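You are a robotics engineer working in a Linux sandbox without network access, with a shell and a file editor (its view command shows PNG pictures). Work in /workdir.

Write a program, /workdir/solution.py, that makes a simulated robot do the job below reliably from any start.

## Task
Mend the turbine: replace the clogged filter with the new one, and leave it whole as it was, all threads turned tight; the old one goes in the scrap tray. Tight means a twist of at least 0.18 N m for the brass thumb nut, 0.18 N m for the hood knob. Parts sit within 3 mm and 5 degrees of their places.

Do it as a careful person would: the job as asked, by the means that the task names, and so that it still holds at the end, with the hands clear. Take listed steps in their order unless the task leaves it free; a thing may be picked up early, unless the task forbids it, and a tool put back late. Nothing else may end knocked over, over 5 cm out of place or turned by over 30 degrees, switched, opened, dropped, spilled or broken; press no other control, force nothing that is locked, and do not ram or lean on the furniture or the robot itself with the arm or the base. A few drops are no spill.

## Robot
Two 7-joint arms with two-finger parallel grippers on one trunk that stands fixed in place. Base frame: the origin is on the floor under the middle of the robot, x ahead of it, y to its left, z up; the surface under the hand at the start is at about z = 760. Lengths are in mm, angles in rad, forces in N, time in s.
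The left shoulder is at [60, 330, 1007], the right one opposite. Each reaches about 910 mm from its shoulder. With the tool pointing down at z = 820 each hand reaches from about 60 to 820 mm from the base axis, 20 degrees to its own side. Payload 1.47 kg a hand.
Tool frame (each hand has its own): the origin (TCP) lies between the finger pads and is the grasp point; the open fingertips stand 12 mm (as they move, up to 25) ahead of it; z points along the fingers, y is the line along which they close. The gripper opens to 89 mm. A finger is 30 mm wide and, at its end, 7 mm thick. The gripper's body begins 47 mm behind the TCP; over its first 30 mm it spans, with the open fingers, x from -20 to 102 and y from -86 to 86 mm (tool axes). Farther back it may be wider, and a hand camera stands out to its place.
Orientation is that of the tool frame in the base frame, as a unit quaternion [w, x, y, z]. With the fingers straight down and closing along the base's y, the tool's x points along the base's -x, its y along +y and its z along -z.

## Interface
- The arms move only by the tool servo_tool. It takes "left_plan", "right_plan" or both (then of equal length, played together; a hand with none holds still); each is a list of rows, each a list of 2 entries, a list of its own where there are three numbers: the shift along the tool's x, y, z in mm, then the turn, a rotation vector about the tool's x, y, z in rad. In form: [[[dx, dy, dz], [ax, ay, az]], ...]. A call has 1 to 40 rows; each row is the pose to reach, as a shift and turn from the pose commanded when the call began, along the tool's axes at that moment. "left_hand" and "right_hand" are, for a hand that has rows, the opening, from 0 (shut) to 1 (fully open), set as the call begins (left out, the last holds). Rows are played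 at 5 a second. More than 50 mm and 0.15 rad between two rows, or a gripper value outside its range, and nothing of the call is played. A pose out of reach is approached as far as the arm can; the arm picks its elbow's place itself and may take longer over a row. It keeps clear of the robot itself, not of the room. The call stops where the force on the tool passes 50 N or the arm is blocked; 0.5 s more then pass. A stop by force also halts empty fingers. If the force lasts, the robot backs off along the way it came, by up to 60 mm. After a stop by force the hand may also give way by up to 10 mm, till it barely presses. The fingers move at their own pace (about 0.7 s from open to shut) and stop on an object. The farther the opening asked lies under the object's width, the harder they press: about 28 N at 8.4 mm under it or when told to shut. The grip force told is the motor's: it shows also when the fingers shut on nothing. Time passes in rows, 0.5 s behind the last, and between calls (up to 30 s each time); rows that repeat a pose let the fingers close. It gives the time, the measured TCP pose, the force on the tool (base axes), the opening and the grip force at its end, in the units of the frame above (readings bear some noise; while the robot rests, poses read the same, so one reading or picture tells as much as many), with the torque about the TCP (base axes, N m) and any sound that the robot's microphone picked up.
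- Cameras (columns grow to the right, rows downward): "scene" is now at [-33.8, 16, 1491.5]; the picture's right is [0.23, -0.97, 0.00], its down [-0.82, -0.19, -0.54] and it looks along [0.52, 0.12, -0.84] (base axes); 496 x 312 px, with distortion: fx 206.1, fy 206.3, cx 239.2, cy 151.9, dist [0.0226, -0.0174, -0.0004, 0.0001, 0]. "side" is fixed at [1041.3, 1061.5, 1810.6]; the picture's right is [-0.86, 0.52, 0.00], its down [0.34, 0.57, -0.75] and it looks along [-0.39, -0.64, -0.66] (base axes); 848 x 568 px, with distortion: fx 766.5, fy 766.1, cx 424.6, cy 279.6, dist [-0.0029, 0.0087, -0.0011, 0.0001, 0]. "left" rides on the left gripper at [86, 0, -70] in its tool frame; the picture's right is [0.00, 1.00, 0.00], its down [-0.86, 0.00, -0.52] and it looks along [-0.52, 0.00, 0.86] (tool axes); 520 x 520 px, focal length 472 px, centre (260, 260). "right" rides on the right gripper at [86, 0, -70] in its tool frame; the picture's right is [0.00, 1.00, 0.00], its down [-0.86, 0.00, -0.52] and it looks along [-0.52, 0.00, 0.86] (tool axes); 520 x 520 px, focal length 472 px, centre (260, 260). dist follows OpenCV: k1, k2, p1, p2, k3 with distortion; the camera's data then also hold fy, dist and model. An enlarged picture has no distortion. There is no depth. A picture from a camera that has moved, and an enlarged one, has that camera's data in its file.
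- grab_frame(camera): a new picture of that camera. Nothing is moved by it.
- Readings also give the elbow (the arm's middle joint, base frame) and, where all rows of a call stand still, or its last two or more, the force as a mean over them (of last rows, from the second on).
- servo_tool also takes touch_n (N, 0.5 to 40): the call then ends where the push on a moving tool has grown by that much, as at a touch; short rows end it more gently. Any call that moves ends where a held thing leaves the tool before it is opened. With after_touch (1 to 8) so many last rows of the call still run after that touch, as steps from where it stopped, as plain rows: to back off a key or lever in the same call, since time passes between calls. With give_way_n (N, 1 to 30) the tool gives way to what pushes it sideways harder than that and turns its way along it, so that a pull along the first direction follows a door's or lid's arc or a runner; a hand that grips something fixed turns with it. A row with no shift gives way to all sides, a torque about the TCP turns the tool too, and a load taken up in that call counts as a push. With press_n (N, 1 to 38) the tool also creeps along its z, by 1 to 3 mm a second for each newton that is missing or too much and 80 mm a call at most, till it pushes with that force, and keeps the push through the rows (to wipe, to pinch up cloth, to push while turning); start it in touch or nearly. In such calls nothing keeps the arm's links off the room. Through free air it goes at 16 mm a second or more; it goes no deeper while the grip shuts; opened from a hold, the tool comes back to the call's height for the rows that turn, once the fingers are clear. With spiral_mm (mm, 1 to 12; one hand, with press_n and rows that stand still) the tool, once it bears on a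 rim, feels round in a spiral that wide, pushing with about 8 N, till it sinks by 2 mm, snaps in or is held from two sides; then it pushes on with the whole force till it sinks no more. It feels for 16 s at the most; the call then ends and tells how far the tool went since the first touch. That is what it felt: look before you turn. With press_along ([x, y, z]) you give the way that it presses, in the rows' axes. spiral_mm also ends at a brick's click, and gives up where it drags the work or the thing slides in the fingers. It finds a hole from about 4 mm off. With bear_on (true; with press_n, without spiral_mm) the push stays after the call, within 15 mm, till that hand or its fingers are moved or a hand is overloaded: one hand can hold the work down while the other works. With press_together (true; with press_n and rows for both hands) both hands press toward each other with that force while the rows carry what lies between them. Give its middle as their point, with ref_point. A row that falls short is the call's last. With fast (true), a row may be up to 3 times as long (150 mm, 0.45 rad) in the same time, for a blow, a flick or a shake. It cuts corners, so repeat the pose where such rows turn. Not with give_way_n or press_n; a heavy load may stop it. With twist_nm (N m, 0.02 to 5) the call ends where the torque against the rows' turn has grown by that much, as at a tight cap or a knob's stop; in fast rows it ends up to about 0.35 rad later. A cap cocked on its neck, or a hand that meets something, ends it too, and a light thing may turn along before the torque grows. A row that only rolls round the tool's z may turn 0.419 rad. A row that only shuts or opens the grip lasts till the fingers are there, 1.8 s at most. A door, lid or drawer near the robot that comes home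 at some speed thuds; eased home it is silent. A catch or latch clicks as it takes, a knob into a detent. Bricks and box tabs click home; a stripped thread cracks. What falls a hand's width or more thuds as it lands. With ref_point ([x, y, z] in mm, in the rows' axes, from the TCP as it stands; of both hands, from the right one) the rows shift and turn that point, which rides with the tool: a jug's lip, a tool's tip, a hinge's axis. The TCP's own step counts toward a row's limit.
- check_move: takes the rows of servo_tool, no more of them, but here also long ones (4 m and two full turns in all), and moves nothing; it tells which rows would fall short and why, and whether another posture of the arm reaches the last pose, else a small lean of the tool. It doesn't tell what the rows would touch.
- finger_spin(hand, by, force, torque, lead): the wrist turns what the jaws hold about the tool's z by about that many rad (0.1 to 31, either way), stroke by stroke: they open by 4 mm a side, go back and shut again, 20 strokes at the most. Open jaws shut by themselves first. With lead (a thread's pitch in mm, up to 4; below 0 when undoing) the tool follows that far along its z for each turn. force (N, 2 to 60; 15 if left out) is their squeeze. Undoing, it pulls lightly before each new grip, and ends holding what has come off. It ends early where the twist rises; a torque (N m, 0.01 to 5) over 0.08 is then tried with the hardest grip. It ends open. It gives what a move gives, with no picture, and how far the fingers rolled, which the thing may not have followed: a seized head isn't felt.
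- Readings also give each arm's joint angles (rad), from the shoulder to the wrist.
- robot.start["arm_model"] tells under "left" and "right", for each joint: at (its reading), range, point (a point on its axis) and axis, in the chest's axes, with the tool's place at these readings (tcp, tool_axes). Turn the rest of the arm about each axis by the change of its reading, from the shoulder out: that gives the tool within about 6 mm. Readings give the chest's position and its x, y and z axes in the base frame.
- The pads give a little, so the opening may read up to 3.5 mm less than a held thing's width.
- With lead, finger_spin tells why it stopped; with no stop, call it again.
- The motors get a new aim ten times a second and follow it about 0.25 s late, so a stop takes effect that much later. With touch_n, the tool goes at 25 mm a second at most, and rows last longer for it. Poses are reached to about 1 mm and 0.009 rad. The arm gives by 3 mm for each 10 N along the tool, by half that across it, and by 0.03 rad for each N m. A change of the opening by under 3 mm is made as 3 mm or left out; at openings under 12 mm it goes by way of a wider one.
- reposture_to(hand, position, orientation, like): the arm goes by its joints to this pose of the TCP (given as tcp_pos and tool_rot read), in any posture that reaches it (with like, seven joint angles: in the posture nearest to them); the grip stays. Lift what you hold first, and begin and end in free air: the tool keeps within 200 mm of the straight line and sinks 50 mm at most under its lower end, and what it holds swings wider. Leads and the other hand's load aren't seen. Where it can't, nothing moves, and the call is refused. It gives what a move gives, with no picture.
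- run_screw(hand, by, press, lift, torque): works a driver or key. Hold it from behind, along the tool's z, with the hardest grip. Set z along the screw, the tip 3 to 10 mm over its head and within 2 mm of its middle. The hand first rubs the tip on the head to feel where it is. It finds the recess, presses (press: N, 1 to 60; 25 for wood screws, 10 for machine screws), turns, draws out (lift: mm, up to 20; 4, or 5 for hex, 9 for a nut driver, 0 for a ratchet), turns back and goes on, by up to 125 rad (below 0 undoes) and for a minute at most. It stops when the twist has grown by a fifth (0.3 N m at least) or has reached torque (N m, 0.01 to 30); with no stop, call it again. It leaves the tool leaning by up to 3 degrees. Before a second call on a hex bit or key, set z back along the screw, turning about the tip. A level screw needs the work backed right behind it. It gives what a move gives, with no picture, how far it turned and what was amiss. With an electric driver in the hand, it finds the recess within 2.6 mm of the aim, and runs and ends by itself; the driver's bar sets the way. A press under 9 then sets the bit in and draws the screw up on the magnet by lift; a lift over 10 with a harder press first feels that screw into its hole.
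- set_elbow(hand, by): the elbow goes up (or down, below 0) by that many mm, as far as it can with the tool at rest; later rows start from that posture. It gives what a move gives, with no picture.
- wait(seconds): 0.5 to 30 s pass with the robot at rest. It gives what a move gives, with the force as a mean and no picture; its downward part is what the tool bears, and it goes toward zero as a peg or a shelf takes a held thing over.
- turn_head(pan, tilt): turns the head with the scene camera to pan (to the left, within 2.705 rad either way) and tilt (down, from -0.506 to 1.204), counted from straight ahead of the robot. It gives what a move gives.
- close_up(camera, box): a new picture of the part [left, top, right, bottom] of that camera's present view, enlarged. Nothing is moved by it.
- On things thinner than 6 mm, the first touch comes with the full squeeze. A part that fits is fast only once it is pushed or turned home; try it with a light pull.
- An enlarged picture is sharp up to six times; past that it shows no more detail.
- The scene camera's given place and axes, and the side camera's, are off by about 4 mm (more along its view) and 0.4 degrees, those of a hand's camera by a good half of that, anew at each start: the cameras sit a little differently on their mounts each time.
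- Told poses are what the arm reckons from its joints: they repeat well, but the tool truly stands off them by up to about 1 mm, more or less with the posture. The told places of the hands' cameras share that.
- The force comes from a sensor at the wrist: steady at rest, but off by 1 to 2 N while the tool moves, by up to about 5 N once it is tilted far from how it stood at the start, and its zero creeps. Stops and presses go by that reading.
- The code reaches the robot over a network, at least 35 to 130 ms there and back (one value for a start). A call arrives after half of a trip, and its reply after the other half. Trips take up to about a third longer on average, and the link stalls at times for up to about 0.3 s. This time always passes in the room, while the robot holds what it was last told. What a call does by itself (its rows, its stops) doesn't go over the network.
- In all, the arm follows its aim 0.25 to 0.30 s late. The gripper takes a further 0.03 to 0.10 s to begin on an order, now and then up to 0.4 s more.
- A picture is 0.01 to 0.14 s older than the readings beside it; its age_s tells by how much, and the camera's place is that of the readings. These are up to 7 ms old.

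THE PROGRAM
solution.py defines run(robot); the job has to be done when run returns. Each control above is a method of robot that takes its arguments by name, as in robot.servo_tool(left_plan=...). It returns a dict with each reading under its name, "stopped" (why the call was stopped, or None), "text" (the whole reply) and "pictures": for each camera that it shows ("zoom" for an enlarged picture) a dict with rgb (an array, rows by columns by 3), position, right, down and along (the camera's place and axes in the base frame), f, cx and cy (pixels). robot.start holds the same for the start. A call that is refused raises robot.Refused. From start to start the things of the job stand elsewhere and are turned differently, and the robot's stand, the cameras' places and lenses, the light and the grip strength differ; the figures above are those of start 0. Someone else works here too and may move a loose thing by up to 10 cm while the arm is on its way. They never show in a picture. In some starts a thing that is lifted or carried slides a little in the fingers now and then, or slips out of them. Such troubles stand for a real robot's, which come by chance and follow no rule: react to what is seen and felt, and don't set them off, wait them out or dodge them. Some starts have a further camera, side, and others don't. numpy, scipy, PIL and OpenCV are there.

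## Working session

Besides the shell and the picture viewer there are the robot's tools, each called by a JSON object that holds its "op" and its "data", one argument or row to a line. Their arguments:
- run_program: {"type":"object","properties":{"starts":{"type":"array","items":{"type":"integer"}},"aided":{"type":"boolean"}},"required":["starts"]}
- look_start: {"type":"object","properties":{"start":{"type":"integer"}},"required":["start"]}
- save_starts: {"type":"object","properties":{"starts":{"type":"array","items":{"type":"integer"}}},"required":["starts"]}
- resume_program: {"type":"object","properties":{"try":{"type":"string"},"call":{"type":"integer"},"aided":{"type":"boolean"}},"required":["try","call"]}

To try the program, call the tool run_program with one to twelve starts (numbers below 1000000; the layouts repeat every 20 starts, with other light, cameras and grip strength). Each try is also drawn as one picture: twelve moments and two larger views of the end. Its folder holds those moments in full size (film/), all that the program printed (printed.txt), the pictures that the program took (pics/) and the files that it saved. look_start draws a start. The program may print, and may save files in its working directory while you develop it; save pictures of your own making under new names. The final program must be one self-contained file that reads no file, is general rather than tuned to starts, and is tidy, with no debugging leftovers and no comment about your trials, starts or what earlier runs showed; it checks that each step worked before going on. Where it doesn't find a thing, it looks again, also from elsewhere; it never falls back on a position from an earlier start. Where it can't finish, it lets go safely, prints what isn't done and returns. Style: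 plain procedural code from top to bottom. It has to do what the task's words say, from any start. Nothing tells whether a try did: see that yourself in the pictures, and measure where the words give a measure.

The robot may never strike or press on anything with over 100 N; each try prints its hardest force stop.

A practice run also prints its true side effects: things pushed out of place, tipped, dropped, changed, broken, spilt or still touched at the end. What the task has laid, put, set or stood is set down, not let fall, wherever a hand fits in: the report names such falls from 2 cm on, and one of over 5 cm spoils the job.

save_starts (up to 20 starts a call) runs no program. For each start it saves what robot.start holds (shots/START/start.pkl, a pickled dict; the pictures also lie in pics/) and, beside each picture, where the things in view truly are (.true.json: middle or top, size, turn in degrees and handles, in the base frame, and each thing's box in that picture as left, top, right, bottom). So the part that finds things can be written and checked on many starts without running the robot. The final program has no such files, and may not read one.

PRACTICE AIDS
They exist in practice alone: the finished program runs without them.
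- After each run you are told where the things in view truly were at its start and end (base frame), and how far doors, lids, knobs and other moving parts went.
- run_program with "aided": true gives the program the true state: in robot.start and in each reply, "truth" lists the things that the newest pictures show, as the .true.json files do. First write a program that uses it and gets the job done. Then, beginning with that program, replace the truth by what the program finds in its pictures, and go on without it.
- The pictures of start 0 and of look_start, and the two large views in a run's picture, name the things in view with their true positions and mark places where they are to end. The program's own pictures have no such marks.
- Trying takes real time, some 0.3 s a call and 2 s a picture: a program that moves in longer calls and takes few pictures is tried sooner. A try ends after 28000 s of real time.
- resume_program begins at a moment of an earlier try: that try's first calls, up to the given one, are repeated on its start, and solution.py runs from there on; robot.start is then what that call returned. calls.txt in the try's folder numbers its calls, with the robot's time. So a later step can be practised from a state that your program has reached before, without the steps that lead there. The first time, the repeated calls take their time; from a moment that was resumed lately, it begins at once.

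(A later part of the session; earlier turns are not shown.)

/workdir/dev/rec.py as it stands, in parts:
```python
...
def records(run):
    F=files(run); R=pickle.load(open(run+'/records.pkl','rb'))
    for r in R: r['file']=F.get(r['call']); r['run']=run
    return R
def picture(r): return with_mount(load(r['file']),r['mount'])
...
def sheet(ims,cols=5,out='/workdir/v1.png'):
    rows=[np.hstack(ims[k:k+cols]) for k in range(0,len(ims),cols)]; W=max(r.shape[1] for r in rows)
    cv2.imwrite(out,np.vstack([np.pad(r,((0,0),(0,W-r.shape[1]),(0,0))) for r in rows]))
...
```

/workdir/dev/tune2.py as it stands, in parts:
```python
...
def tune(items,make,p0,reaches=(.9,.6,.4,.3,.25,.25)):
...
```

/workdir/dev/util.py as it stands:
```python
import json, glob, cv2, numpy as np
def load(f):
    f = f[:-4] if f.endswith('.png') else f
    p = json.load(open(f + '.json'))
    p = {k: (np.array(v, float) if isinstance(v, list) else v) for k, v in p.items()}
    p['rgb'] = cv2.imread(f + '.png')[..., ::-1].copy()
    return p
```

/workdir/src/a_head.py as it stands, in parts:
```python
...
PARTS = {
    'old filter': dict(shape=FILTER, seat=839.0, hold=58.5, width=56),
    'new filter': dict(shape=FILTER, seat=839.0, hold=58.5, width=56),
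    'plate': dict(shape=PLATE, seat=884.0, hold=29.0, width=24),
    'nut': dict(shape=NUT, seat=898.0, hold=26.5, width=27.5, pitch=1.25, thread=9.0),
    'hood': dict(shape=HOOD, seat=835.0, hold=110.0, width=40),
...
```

```bash
cd /workdir; grep -v "^   #" runs/019_start40/log.txt | cut -c1-220
```

```text
#9 14s survey [427.35  73.33] 0.59 0.02 tray [ 443.   -116.5     0.01] 0.73 leaflet [418.35 485.83   0.01] 0.73 filter [409.35 220.33] 0.63
#13 24s top knob pic 13 [424.26  70.51] support 0.74 TRUE [425.0, 70.0, 942.0] tilt 0 z [934.0, 951.0]
#15 26s tip knob pic 15 [424.29  71.1 ] support 0.47 TRUE [425.0, 70.0, 942.0] tilt 0 z [934.0, 951.0]
#17 30s calib knob pic 17 [424.48  69.2  931.11] support 0.71 TRUE [425.0, 70.0, 942.0] tilt 0 z [934.0, 951.0]
#19 35s calib knob pic 19 [423.26  69.18 930.76] support 0.73 TRUE [425.0, 70.0, 942.0] tilt 0 z [934.0, 951.0]
#21 37s calib knob pic 21 [423.18  69.37 930.71] support 0.7 TRUE [425.0, 70.0, 942.0] tilt 0 z [934.0, 951.0]
#23 39s calib knob pic 23 [423.03  69.3  931.58] support 0.72 TRUE [425.0, 70.0, 942.0] tilt 0 z [934.0, 951.0]
#25 41s calib knob pic 25 [423.35  69.07 930.59] support 0.72 TRUE [425.0, 70.0, 942.0] tilt 0 z [934.0, 951.0]
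#27 46s calib knob pic 27 [423.79  68.56 930.94] support 0.7 TRUE [425.0, 70.0, 942.0] tilt 0 z [934.0, 951.0]
#27 46s mount [ 1.11  0.26 -2.97] [-6.73 -2.92  0.82] stud [423.87  69.05] res [ 0.29  0.21  0.54 -0.18  0.32  0.23  0.95  0.51 -0.16  0.3  -0.77  1.01 -1.05 -0.48 -0.27 -0.35  0.09  0.32]
#30 52s top knob pic 30 [423.78  69.27] support 0.77 TRUE [425.0, 70.0, 942.0] tilt 0 z [934.0, 951.0]
#32 54s tip knob pic 32 [423.97  69.15] support 0.71 TRUE [425.0, 70.0, 942.0] tilt 0 z [934.0, 951.0]
#38 62s held knob pic 38 [0.82 1.45 0.47 0.  ] support 0.68 TRUE [425.0, 70.0, 942.0] tilt 0 z [934.0, 951.0]
#38 62s    centre [423.99  68.81 942.43]
#47 252s held knob pic 47 [-1.47  1.08  0.62  0.01] support 0.68 TRUE [350.0, -241.0, 803.0] tilt 1 z [795.0, 812.0]
#47 252s    centre [ 349.6  -242.31  803.48]
#49 256s set down knob [ 349.52 -240.78  760.  ] dz 0.17
#54 263s top hood pic 54 [424.15  69.47] support 0.58 TRUE [425.0, 70.0, 884.0] tilt 0 z [835.0, 934.0]
#56 265s tip hood pic 56 [423.64  69.41] support 0.58 TRUE [425.0, 70.0, 884.0] tilt 0 z [835.0, 934.0]
#62 272s held hood pic 62 [-0.07 -0.2  -0.07  0.  ] support 0.52 TRUE [424.0, 70.0, 885.0] tilt 0 z [835.0, 934.0]
#62 272s    centre [423.45  69.37 884.27]
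#65 284s held hood pic 65 [0.21 0.9  0.22 0.  ] support 0.6 TRUE [471.0, -301.0, 844.0] tilt 0 z [794.0, 894.0]
#65 284s    centre [ 470.52 -301.57  843.68]
#67 288s set down hood [ 469.52 -300.78  760.  ] dz -0.32
#72 296s top nut pic 72 [423.32  68.69] support 0.68 TRUE [425.0, 70.0, 906.0] tilt 0 z [899.0, 912.0]
#74 297s tip nut pic 74 [423.51  69.06] support 0.55 TRUE [425.0, 70.0, 906.0] tilt 0 z [899.0, 912.0]
#80 306s held nut pic 80 [ 1.13  1.   -0.99  0.02] support 0.66 TRUE [425.0, 70.0, 906.0] tilt 0 z [899.0, 912.0]
#80 306s    centre [424.41  68.85 906.09]
#89 512s held nut pic 89 [ 2.06  0.73 -0.57  0.02] support 0.66 TRUE [320.0, -61.0, 802.0] tilt 1 z [795.0, 808.0]
#89 512s    centre [318.94 -62.56 802.28]
#91 515s set down nut [319.52 -60.78 760.  ] dz 0.71
#96 524s top plate pic 96 [423.26  68.81] support 0.49 TRUE [425.0, 70.0, 891.0] tilt 0 z [884.0, 898.0]
#98 526s tip plate pic 98 [423.77  69.32] support 0.57 TRUE [425.0, 70.0, 891.0] tilt 0 z [884.0, 898.0]
#104 533s held plate pic 104 [-1.83  0.    1.88  0.01] support 0.44 TRUE [425.0, 70.0, 891.0] tilt 0 z [884.0, 898.0]
#104 533s    centre [422.51  68.19 888.72]
#107 544s held plate pic 107 [-0.91  1.1   0.68 -0.01] support 0.56 TRUE [350.0, -381.0, 804.0] tilt 0 z [796.0, 811.0]
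#107 544s    centre [ 347.76 -381.57  802.12]
#109 548s set down plate [ 349.52 -380.78  760.  ] dz -1.08
#114 556s top old filter pic 114 [423.27  68.82] support 0.77 TRUE [425.0, 70.0, 861.0] tilt 0 z [839.0, 884.0]
#116 560s top old filter pic 116 [423.52  69.07] support 0.75 TRUE [425.0, 70.0, 861.0] tilt 0 z [839.0, 884.0]
#118 565s top old filter pic 118 [424.02  69.07] support 0.76 TRUE [425.0, 70.0, 861.0] tilt 0 z [839.0, 884.0]
#120 567s tip old filter pic 120 [423.48  69.23] support 0.56 TRUE [425.0, 70.0, 861.0] tilt 0 z [839.0, 884.0]
#126 576s held old filter pic 126 [-1.75  0.    3.31  0.  ] support 0.53 TRUE [425.0, 70.0, 861.0] tilt 0 z [839.0, 884.0]
#126 576s    centre [422.63  67.87 858.09]
#129 586s tray tray pic 129 [ 439.52 -119.09    0.  ] support 0.49 
#131 588s held old filter pic 131 [-1.14 -0.05  1.52  0.01] support 0.58 TRUE [440.0, -119.0, 822.0] tilt 0 z [799.0, 844.0]
#131 588s    centre [ 438.54 -121.08  819.88]
#133 592s set down old filter [ 439.52 -120.78  764.  ] dz -1.74
#138 598s top bare seat pic 138 [333.23  74.45] support 0.16 
#140 601s top bare seat pic 140 [272.28 -55.34] support 0.16 
#142 606s top bare seat pic 142 [423.95  68.72] support 0.74 
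#144 608s tip bare seat pic 144 [423.84  69.41] support 0.56 
#144 608s grip pose new filter [406.94 213.26 819.48  -1.2    0.14   0.05] room 15.61
#147 615s far new filter pic 147 [408.12 216.05] support 0.71 TRUE [409.0, 217.0, 782.0] tilt 0 z [760.0, 805.0]
#150 618s near new filter pic 150 [408.25 215.55] support 0.39 TRUE [409.0, 217.0, 782.0] tilt 0 z [760.0, 805.0]
#156 629s held new filter pic 156 [-4.33  0.35  2.53 -0.14] support 0.51 TRUE [424.0, 70.0, 977.0] tilt 8 z [949.0, 1005.0]
#156 629s    centre [422.78  68.45 976.  ]
#157 629s case case pic 157 [424.34  69.41   0.01] support 0.45 TRUE [425.0, 77.0, 851.0] tilt 0 z [760.0, 942.0]
#158 631s aligned new filter [ 0.09 -0.    0.    0.42]
#160 643s touch new filter True dz -0.16 [ 0.39 -0.5 ]
#165 648s top new filter pic 165 [ 252.84 -123.34] support 0.11 TRUE [425.0, 70.0, 861.0] tilt 0 z [839.0, 884.0]
#167 652s top new filter pic 167 [223.09 -49.84] support 0.2 TRUE [425.0, 70.0, 861.0] tilt 0 z [839.0, 884.0]
#169 657s top new filter pic 169 [423.59  69.66] support 0.74 TRUE [425.0, 70.0, 861.0] tilt 0 z [839.0, 884.0]
#171 659s tip new filter pic 171 [423.75  68.81] support 0.54 TRUE [425.0, 70.0, 861.0] tilt 0 z [839.0, 884.0]
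#171 659s grip pose plate [ 349.52 -380.78  789.     -0.17    0.      0.  ] room 47.63
#174 665s far plate pic 174 [ 350.27 -380.53] support 0.56 TRUE [352.0, -380.0, 767.0] tilt 0 z [760.0, 774.0]
#177 668s near plate pic 177 [ 350.9 -380.9] support 0.6 TRUE [352.0, -380.0, 767.0] tilt 0 z [760.0, 774.0]
#183 679s held plate pic 183 [-1.74 -0.1   1.44 -0.01] support 0.55 TRUE [424.0, 69.0, 962.0] tilt 0 z [955.0, 969.0]
#183 679s    centre [422.23  67.09 960.86]
#184 679s case case pic 184 [424.5   69.56   0.  ] support 0.51 TRUE [425.0, 77.0, 851.0] tilt 0 z [760.0, 942.0]
#185 682s aligned plate [-0.02  0.34 -0.12 -0.09]
#186 689s touch plate True dz -1.22 [-0.52 -0.06]
#191 694s top plate pic 191 [423.5   69.31] support 0.42 TRUE [425.0, 70.0, 891.0] tilt 0 z [884.0, 898.0]
#193 698s top plate pic 193 [264.75 -36.69] support 0.16 TRUE [425.0, 70.0, 891.0] tilt 0 z [884.0, 898.0]
#195 703s top plate pic 195 [424.    69.31] support 0.45 TRUE [425.0, 70.0, 891.0] tilt 0 z [884.0, 898.0]
#197 705s tip plate pic 197 [423.63  69.15] support 0.56 TRUE [425.0, 70.0, 891.0] tilt 0 z [884.0, 898.0]
#197 705s grip pose nut [319.52 -60.78 786.5   -1.8    0.    -0.  ] room 21.66
#200 713s far nut pic 200 [319.77 -60.17] support 0.77 TRUE [321.0, -59.0, 766.0] tilt 0 z [760.0, 773.0]
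#203 716s near nut pic 203 [319.99 -60.39] support 0.67 TRUE [321.0, -59.0, 766.0] tilt 0 z [760.0, 773.0]
#210 732s held nut pic 210 [ 0.89 -0.83 -0.03 -0.01] support 0.71 TRUE [425.0, 69.0, 961.0] tilt 0 z [955.0, 968.0]
#210 732s    centre [422.73  68.31 962.03]
#211 732s case case pic 211 [422.63  69.15  -0.  ] support 0.57 TRUE [425.0, 77.0, 851.0] tilt 0 z [760.0, 942.0]
#212 734s aligned nut [ 0.19  0.56 -0.25  0.13]
#213 739s touch nut True dz -0.18 [-0.41  0.06]
#215 748s pull nut 0.0 [3.4, -1.1, -4.1]
#221 914s tight nut dz 1.5
#226 920s top nut pic 226 [423.79  69.23] support 0.7 TRUE [425.0, 70.0, 904.0] tilt 0 z [898.0, 911.0]
#228 924s top nut pic 228 [267.1  -38.03] support 0.17 TRUE [425.0, 70.0, 904.0] tilt 0 z [898.0, 911.0]
#230 929s top nut pic 230 [423.55  68.99] support 0.66 TRUE [425.0, 70.0, 904.0] tilt 0 z [898.0, 911.0]
#232 931s tip nut pic 232 [423.71  69.25] support 0.54 TRUE [425.0, 70.0, 904.0] tilt 0 z [898.0, 911.0]
#232 931s grip pose hood [ 469.52 -300.78  870.      0.07   -0.      0.  ] room 112.71
#235 936s far hood pic 235 [ 469.86 -299.78] support 0.63 TRUE [471.0, -299.0, 809.0] tilt 0 z [760.0, 859.0]
#238 939s near hood pic 238 [ 469.92 -300.4 ] support 0.61 TRUE [471.0, -299.0, 809.0] tilt 0 z [760.0, 859.0]
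#244 949s held hood pic 244 [-1.03 -0.2   0.    0.  ] support 0.62 TRUE [425.0, 70.0, 1006.0] tilt 0 z [957.0, 1056.0]
#244 949s    centre [ 423.77   68.33 1005.79]
#245 949s case case pic 245 [424.21  69.25   0.  ] support 0.38 TRUE [425.0, 77.0, 851.0] tilt 0 z [760.0, 942.0]
#246 952s aligned hood [-0.05 -0.68  0.    0.  ]
#248 965s touch hood True dz -0.4 [ 0.05 -0.08]
#253 970s top hood pic 253 [424.06  69.74] support 0.62 TRUE [425.0, 70.0, 884.0] tilt 0 z [835.0, 934.0]
#255 972s tip hood pic 255 [423.74  69.07] support 0.57 TRUE [425.0, 70.0, 884.0] tilt 0 z [835.0, 934.0]
#255 972s grip pose knob [ 349.52 -240.78  787.      0.3    -0.      0.  ] room 42.29
#258 976s far knob pic 258 [ 349.52 -240.65] support 0.76 TRUE [350.0, -240.0, 768.0] tilt 0 z [760.0, 777.0]
#261 980s near knob pic 261 [ 349.68 -240.4 ] support 0.69 TRUE [350.0, -240.0, 768.0] tilt 0 z [760.0, 777.0]
#267 991s held knob pic 267 [ 2.51 -1.08  0.63  0.  ] support 0.7 TRUE [423.0, 69.0, 965.0] tilt 0 z [956.0, 973.0]
#267 991s    centre [421.21  67.51 964.15]
#268 991s case case pic 268 [421.99  68.82  -0.  ] support 0.45 TRUE [425.0, 77.0, 851.0] tilt 0 z [760.0, 942.0]
#269 993s aligned knob [0.06 0.04 0.18 0.41]
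#270 995s touch knob True dz -0.63 [-0.34 -0.26]
#272 1005s pull knob 0.0 [0.6, 3.4, -2.7]
#277 1144s tight knob dz -0.4
#282 1149s top knob pic 282 [423.39  69.16] support 0.77 TRUE [425.0, 70.0, 942.0] tilt 0 z [934.0, 951.0]
#284 1151s tip knob pic 284 [423.98  69.28] support 0.71 TRUE [425.0, 70.0, 942.0] tilt 0 z [934.0, 951.0]
```

```bash
cd /workdir; grep -v "^   #" runs/019_start44/log.txt | cut -c1-220 | tail -62 | head -50; tail -32 runs/019_start44/log.txt | head -20 | cut -c1-220
```

```text
#62 271s held hood pic 62 [-0.34  0.1   0.73 -0.01] support 0.47 TRUE [575.0, 70.0, 885.0] tilt 0 z [835.0, 934.0]
#62 271s    centre [575.49  69.34 883.97]
#65 282s held hood pic 65 [-0.27  0.    0.81 -0.01] support 0.54 TRUE [450.0, -130.0, 844.0] tilt 0 z [794.0, 893.0]
#65 282s    centre [ 450.28 -130.41  843.4 ]
#67 286s set down hood [ 450.41 -130.41  760.  ] dz -0.4
#72 292s top nut pic 72 [574.32  69.32] support 0.69 TRUE [575.0, 70.0, 906.0] tilt 0 z [899.0, 912.0]
#74 294s tip nut pic 74 [575.29  69.21] support 0.52 TRUE [575.0, 70.0, 906.0] tilt 0 z [899.0, 912.0]
#80 303s held nut pic 80 [ 0.5  -0.45 -0.7   0.  ] support 0.63 TRUE [575.0, 70.0, 906.0] tilt 0 z [899.0, 912.0]
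#80 303s    centre [575.11  68.92 905.29]
#99 636s held nut pic 99 [-0.26  0.    2.83  0.01] support 0.81 TRUE [431.0, -1.0, 798.0] tilt 0 z [791.0, 805.0]
#99 636s    centre [430.38  -1.08 798.57]
#101 640s set down nut [430.41  -0.41 760.  ] dz 0.67
#106 647s top plate pic 106 [574.29  69.21] support 0.46 TRUE [575.0, 70.0, 891.0] tilt 0 z [884.0, 898.0]
#108 649s tip plate pic 108 [575.3   69.05] support 0.52 TRUE [575.0, 70.0, 891.0] tilt 0 z [884.0, 898.0]
#114 656s held plate pic 114 [-2.04  0.25  1.67 -0.01] support 0.45 TRUE [575.0, 69.0, 891.0] tilt 0 z [884.0, 898.0]
#114 656s    centre [573.49  69.77 889.34]
#117 666s held plate pic 117 [-1.74  0.05  1.44 -0.01] support 0.49 TRUE [471.0, -240.0, 802.0] tilt 0 z [795.0, 810.0]
#117 666s    centre [ 470.13 -239.31  800.85]
#119 670s set down plate [ 470.41 -240.41  760.  ] dz -1.62
#124 678s top old filter pic 124 [574.05  69.05] support 0.77 TRUE [575.0, 70.0, 861.0] tilt 0 z [839.0, 884.0]
#126 681s top old filter pic 126 [574.8  69.3] support 0.74 TRUE [575.0, 70.0, 861.0] tilt 0 z [839.0, 884.0]
#128 683s tip old filter pic 128 [575.15  68.69] support 0.44 TRUE [575.0, 70.0, 861.0] tilt 0 z [839.0, 884.0]
#134 692s held old filter pic 134 [-1.2  -0.05  1.72  0.01] support 0.53 TRUE [575.0, 70.0, 862.0] tilt 0 z [839.0, 884.0]
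#134 692s    centre [573.7   69.61 860.17]
#137 702s tray tray pic 137 [ 590.41 -123.04    0.  ] support 0.48 
#139 704s held old filter pic 139 [-2.39  0.05  4.   -0.  ] support 0.53 TRUE [590.0, -120.0, 821.0] tilt 0 z [798.0, 843.0]
#139 704s    centre [ 588.78 -118.16  816.81]
#141 708s set down old filter [ 590.41 -120.41  764.  ] dz -3.59
#146 714s top bare seat pic 146 [574.13  68.6 ] support 0.71 
#148 716s tip bare seat pic 148 [575.2   69.11] support 0.48 
#148 716s grip pose new filter [450.01  83.18 818.5    0.22  -0.     0.  ] room 26.55
#151 720s far new filter pic 151 [452.01  82.68] support 0.72 TRUE [452.0, 84.0, 782.0] tilt 0 z [760.0, 805.0]
#154 722s near new filter pic 154 [451.63  83.24] support 0.51 TRUE [452.0, 84.0, 782.0] tilt 0 z [760.0, 805.0]
#160 732s held new filter pic 160 [-1.54  0.25  3.8  -0.  ] support 0.49 TRUE [576.0, 69.0, 979.0] tilt 0 z [956.0, 1001.0]
#160 732s    centre [574.37  69.52 974.8 ]
#161 732s case case pic 161 [575.7   68.36  -0.  ] support 0.5 TRUE [575.0, 77.0, 851.0] tilt 0 z [760.0, 942.0]
#162 733s aligned new filter [ 0.46  0.39 -0.22 -0.53]
#164 746s touch new filter True dz -3.19 [-0.34  0.69]
#169 751s top new filter pic 169 [574.7   68.86] support 0.75 TRUE [575.0, 70.0, 861.0] tilt 0 z [839.0, 884.0]
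#171 753s tip new filter pic 171 [575.23  69.18] support 0.54 TRUE [575.0, 70.0, 861.0] tilt 0 z [839.0, 884.0]
#171 753s grip pose plate [ 470.41 -240.41  789.     -0.95    0.      0.  ] room 18.5
#174 758s far plate pic 174 [ 471.03 -241.91] support 0.59 TRUE [471.0, -241.0, 767.0] tilt 0 z [760.0, 774.0]
#177 761s near plate pic 177 [ 471.53 -241.66] support 0.49 TRUE [471.0, -241.0, 767.0] tilt 0 z [760.0, 774.0]
#183 771s held plate pic 183 [-1.57  0.4   1.62 -0.01] support 0.59 TRUE [574.0, 70.0, 963.0] tilt 0 z [956.0, 971.0]
#183 771s    centre [573.47  69.63 961.78]
#184 771s case case pic 184 [575.98  68.43  -0.  ] support 0.55 TRUE [575.0, 77.0, 851.0] tilt 0 z [760.0, 942.0]
#185 773s aligned plate [-0.62  0.33 -0.34 -0.67]
#186 779s touch plate True dz 16.09 [-0.82  0.63]
#189 787s touch plate False dz -4.0 [-1.02  0.83]
#189 787s SETBACK the plate met no seat
#177 761s near plate pic 177 [ 471.53 -241.66] support 0.49 TRUE [471.0, -241.0, 767.0] tilt 0 z [760.0, 774.0]
   #178 762s servo  [471.4, -242.0, 805.3] j7 0.09 F [0.2, -0.5, 0.9] Tz 0.01 w 38.4  
   #179 764s servo {'touch_n': 4.0} [471.8, -242.1, 788.8] j7 0.09 F [0.5, -0.6, 0.8] Tz 0.01 w 38.4  
   #180 765s servo  [471.8, -242.1, 789.0] j7 0.09 F [0.5, -0.6, 0.9] Tz 0.01 w 23.6  
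   #181 766s servo  [472.0, -242.0, 818.2] j7 0.08 F [0.3, -0.3, 0.1] Tz 0.01 w 23.6  
   #182 771s servo  [575.0, 69.3, 985.4] j7 0.03 F [0.5, -0.5, 0.5] Tz 0.0 w 23.6  
#183 771s held plate pic 183 [-1.57  0.4   1.62 -0.01] support 0.59 TRUE [574.0, 70.0, 963.0] tilt 0 z [956.0, 971.0]
#183 771s    centre [573.47  69.63 961.78]
#184 771s case case pic 184 [575.98  68.43  -0.  ] support 0.55 TRUE [575.0, 77.0, 851.0] tilt 0 z [760.0, 942.0]
   #185 773s servo  [576.3, 69.1, 976.3] j7 0.03 F [0.5, -0.7, 0.5] Tz 0.01 w 23.6  
#185 773s aligned plate [-0.62  0.33 -0.34 -0.67]
   #186 779s servo {'touch_n': 3.0} [576.1, 69.4, 930.7] j7 0.04 F [0.1, -0.4, 0.6] Tz 0.01 w 23.6 stopped in row 25 (left hand): the force on the tool changed by as much as was asked; the commanded pose now lies on the 
#186 779s touch plate True dz 16.09 [-0.82  0.63]
   #187 785s servo {'press_n': 8.0, 'spiral_mm': 3.0} [575.5, 69.5, 912.3] j7 0.04 F [0.7, -1.0, 1.0] Tz 0.0 w 22.8 stopped in row 1 (left hand): it sank and bears again, or is held from two sides; the commanded pose is 
   #188 786s servo  [575.5, 69.8, 913.6] j7 0.04 F [0.7, -0.9, 0.4] Tz 0.01 w 22.8  
   #189 787s servo {'touch_n': 3.0} [575.9, 69.6, 912.5] j7 0.04 F [0.2, -0.6, 3.4] Tz 0.0 w 22.8  
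#189 787s touch plate False dz -4.0 [-1.02  0.83]
#189 787s SETBACK the plate met no seat
   #190 790s wait {'seconds': 2} [575.9, 69.6, 912.5] j7 0.04 F [0.3, -0.8, 3.3] Tz 0.01 w 22.8  
#191 787s old filter 
```

View /workdir/runs/019_start40/film.png

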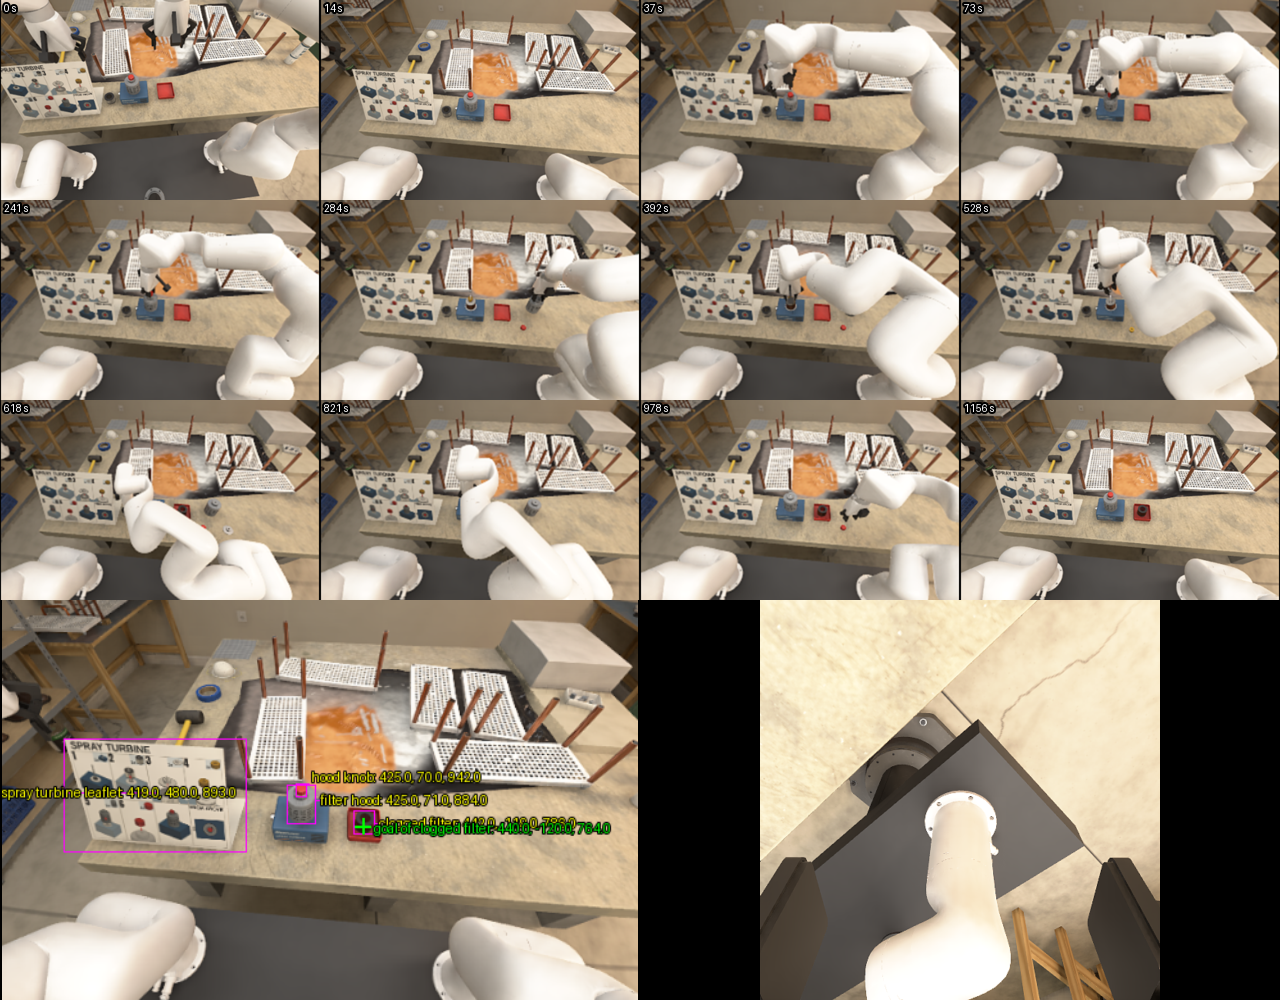

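```bash
cd /workdir; python3 dev/rec.py 390 4 019_start40:104,107,177,126,150,156,138,142,114,165,193,228
```

```text
(no output)
```

View /workdir/v1.png

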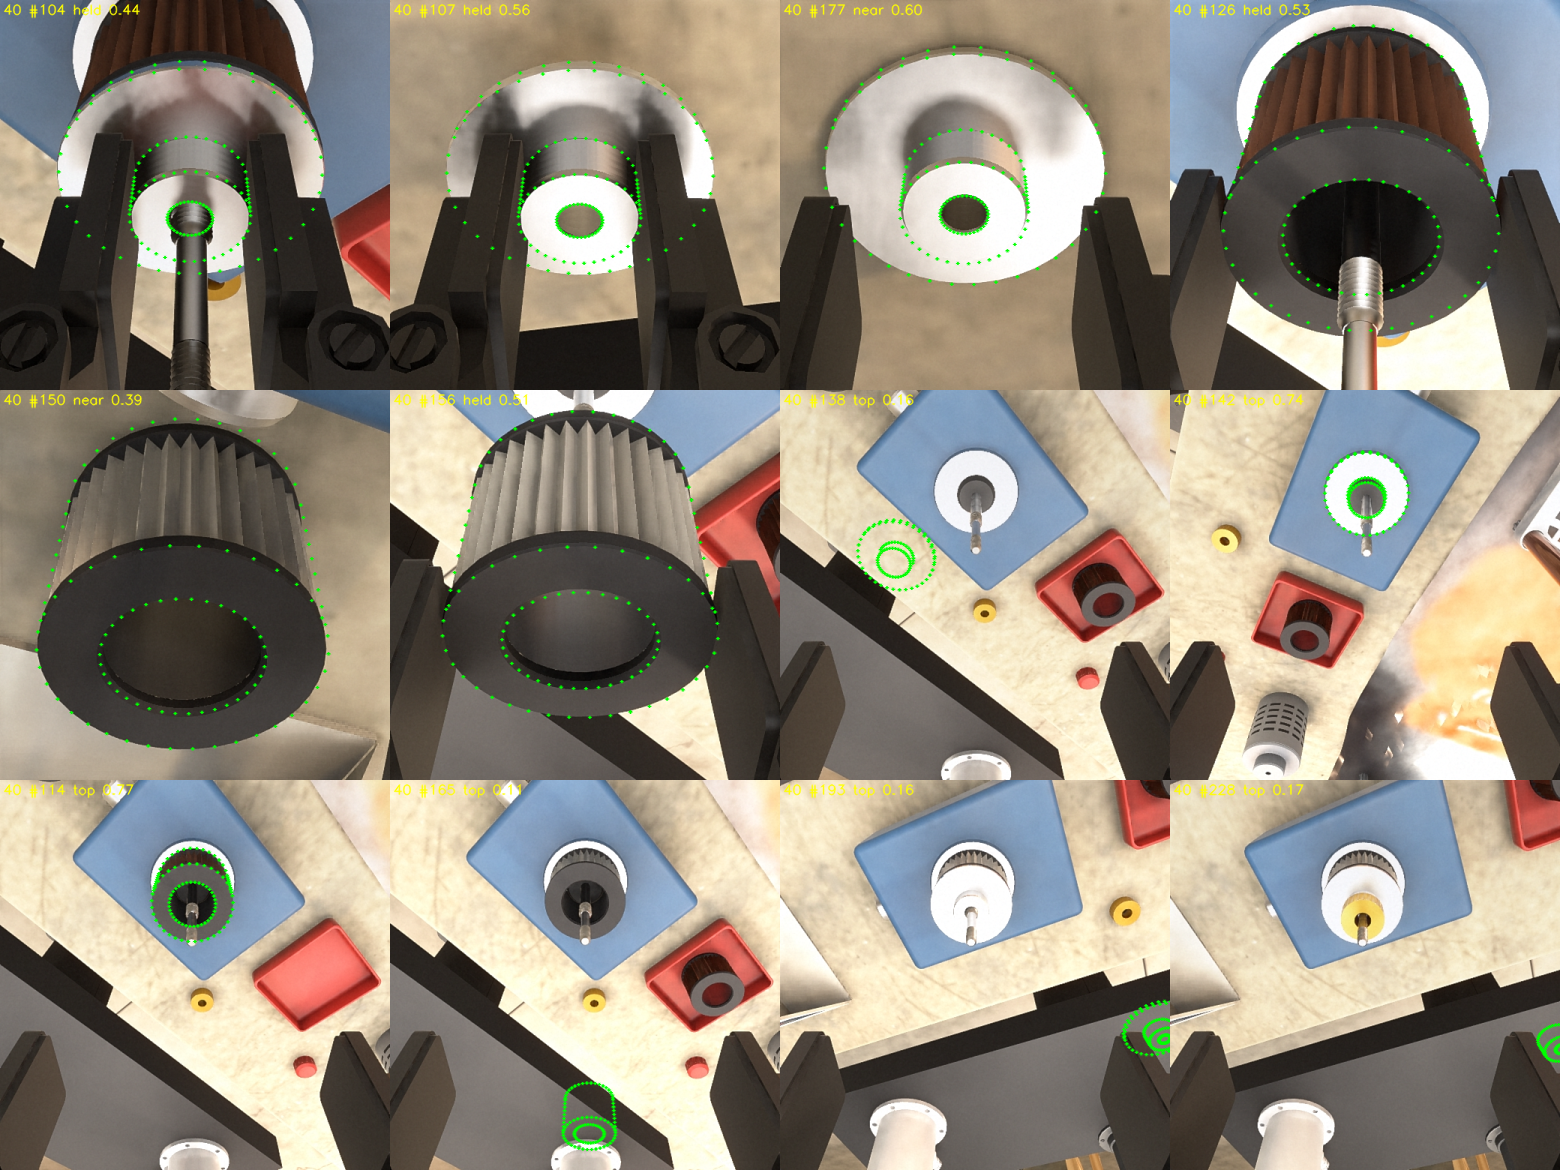

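```bash
cd /workdir; cat > dev/tune3.py <<'EOF'
from tune2 import *
R=records('runs/019_start40')+records('runs/019_start44')
def items(names):
    it=[]
    for r in R:
        if r['name'] not in names or r['support']<.35: continue
        if r['tag']=='held' and abs(r['result'][3])<.05: it.append((picture(r),r['foot'],1))
        if r['tag']=='near' : it.append((picture(r),np.r_[r['result'],760],0))
        if r['tag']=='top' : it.append((picture(r),np.r_[r['result'],PARTS.get(r['name'],dict(seat=835))['seat']],0))
    return it
ims=[]
p,feet,a=tune(items(['plate']),lambda q:[(q[0],0),(q[1],0),(q[1],q[2]),(q[3],q[2]+.001),(q[3],q[4]),(q[0],q[4])],[4.4,27.6,2.6,11.8,14]); ims+=a[2:6]
p,feet,a=tune(items(['old filter','new filter']),lambda q:[(q[0],0),(q[1],0),(q[2],q[3]),(q[0],q[3])],[15.5,27.5,27.5,45]); ims+=a[3:7]
p,feet,a=tune(items(['nut']),lambda q:[(q[0],0),(q[3],0),(q[1],q[2]),(q[0],q[2])],[5.25,13.5,13,13.5]); ims+=a[1:3]
p,feet,a=tune(items(['hood']),lambda q:[(q[0],0),(q[6],0),(q[1],q[2]),(q[3],q[2]+.01),(q[3],q[4]),(q[5],99),(q[0],99)],[3.7,37.1,84.2,19.8,96.8,18.9,37.5]); ims+=a[2:4]
sheet(ims,4)
EOF
python3 dev/tune3.py; grep -A0 "mount" runs/019_start44/log.txt
```

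```text
[ 4.52 27.68  3.   11.45 13.98] med res 0.024 dz [-0.06  2.02  1.25 -0.03  1.2   0.04  0.17 -0.04  1.34  0.92 -0.2   1.17]
[15.61 27.79 27.79 43.98] med res 0.03 dz [ 0.18  0.05  0.34  2.1   0.38  0.78  0.02 -0.19 -0.42  0.06  2.24 -1.    2.03 -0.08]
[ 5.28 13.6  12.79 13.63] med res 0.017 dz [ 1.08  0.42  0.16  1.    0.03 -0.43 -0.08 -0.03  0.31  0.07]
[ 3.62 36.99 84.15 19.81 96.64 18.96 37.58] med res 0.068 dz [-0.16  0.04  0.26 -0.26  0.31 -0.11  0.01 -0.03  0.09]
#27 46s mount [-0.29 -2.76  1.66] [-2.57 -3.01  0.32] stud [575.01  69.18] res [-0.28  0.52  0.26 -0.04  0.28 -0.07  0.42  0.44  0.64  0.07 -0.79 -0.2   0.09  0.04  0.22 -0.25 -0.72  0.71]
```

View /workdir/v1.png

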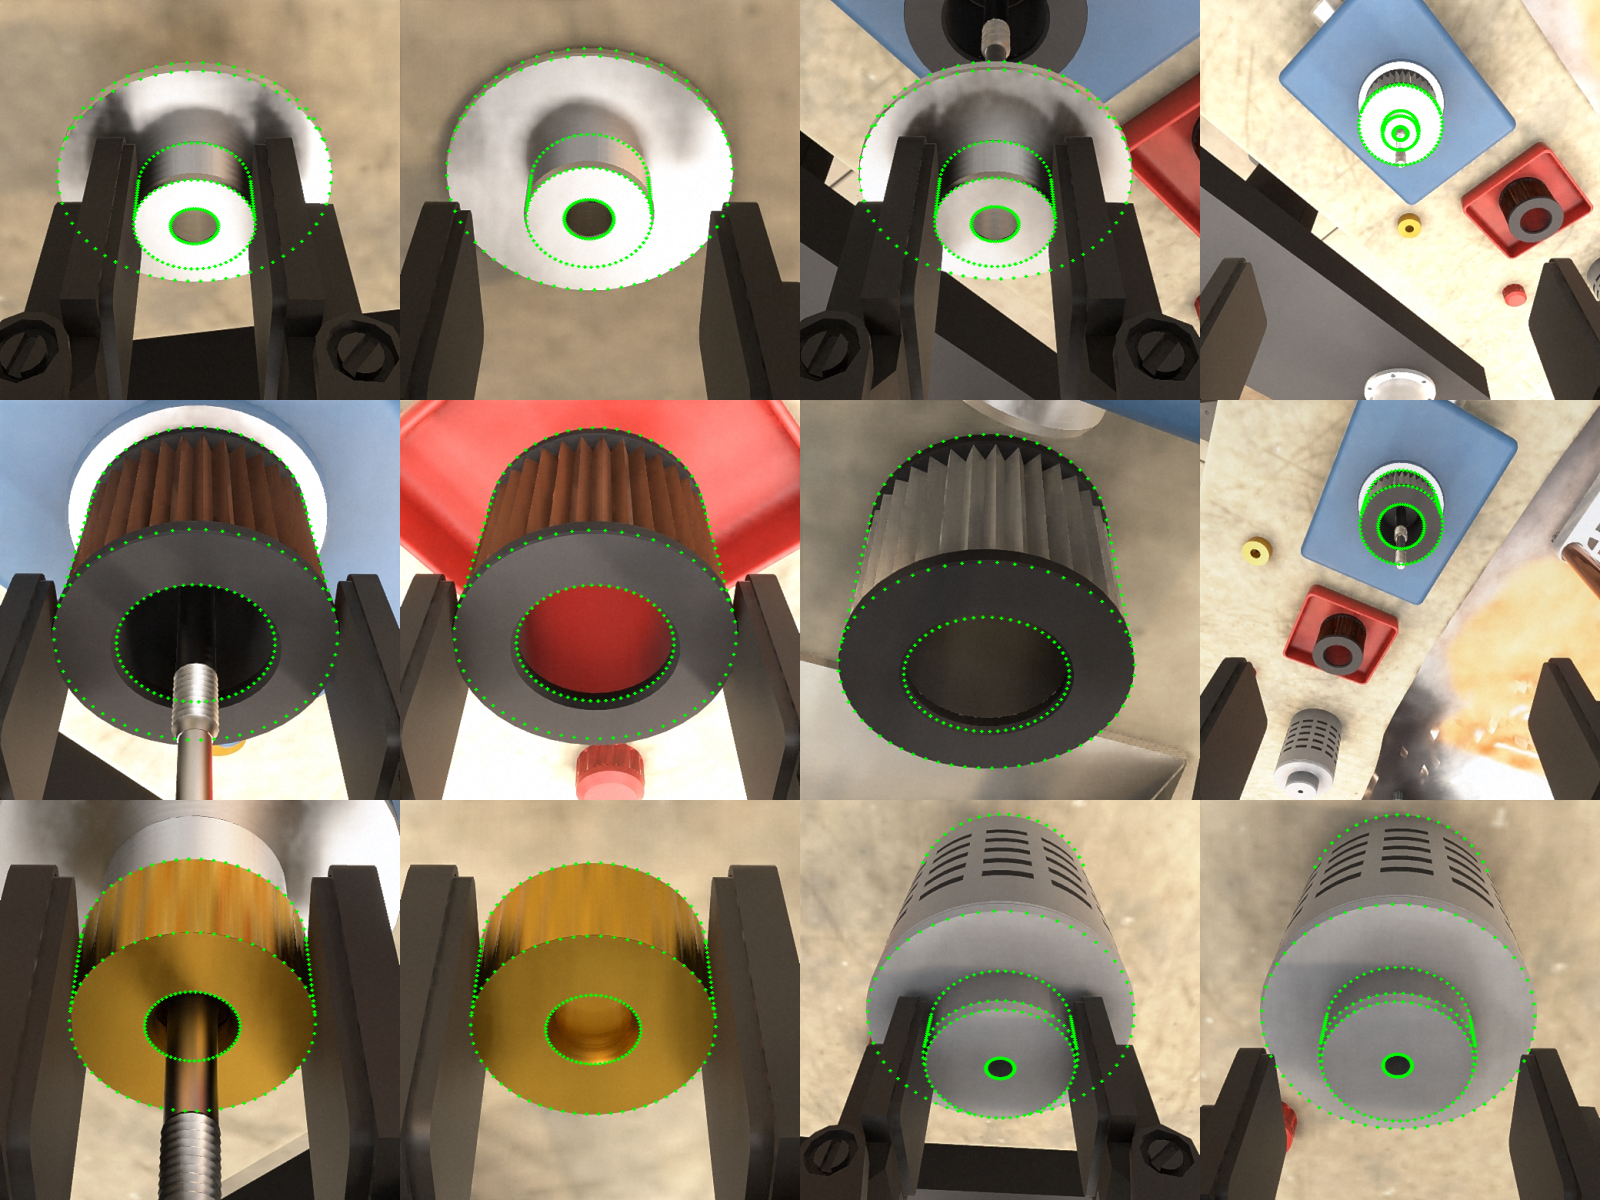

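```bash
cd /workdir; cat > dev/tune4.py <<'EOF'
exec(open('dev/tune3.py').read().split('ims=[]')[0])
ims=[]
p,feet,a=tune(items(['plate']),lambda q:[(q[0],0),(q[1],0),(q[1],q[2]),(q[3],q[2]+.001),(q[3],q[5]),(q[6],q[4]),(q[0],q[4])],[4.5,27.7,3,11.9,14,13,11.2]); ims+=a[2:6]
p,feet,a=tune(items(['old filter','new filter']),lambda q:[(q[0],0),(q[1],0),(q[1],q[2]),(q[1],q[3]),(q[0],q[3])],[15.8,27.8,42.3,45]); ims+=a[3:7]
p,feet,a=tune(items(['bare seat']),lambda q:[(0,0),(q[0],0),(q[0],4),(q[1],4.001),(q[2],q[3]),(0,q[3])],[33.5,15,14,14]); ims+=a[:2]
sheet(ims,4)
EOF
python3 dev/tune4.py
```

```text
[ 4.52 27.75  3.07 11.88 13.95 12.49 11.42] med res 0.027 dz [ 0.04  1.88  1.18 -0.29  1.09  0.11  0.64 -0.44  1.28  0.92 -0.32  1.09]
[15.73 27.85 41.06 43.96] med res 0.038 dz [-0.07 -0.08 -0.03  1.83  0.1   0.34  1.88 -0.29 -0.51  0.57  1.97  0.8   4.31  0.19]
[33.12 14.95 13.71 14.8 ] med res 0.05 dz [ 0.2  -0.22]
```

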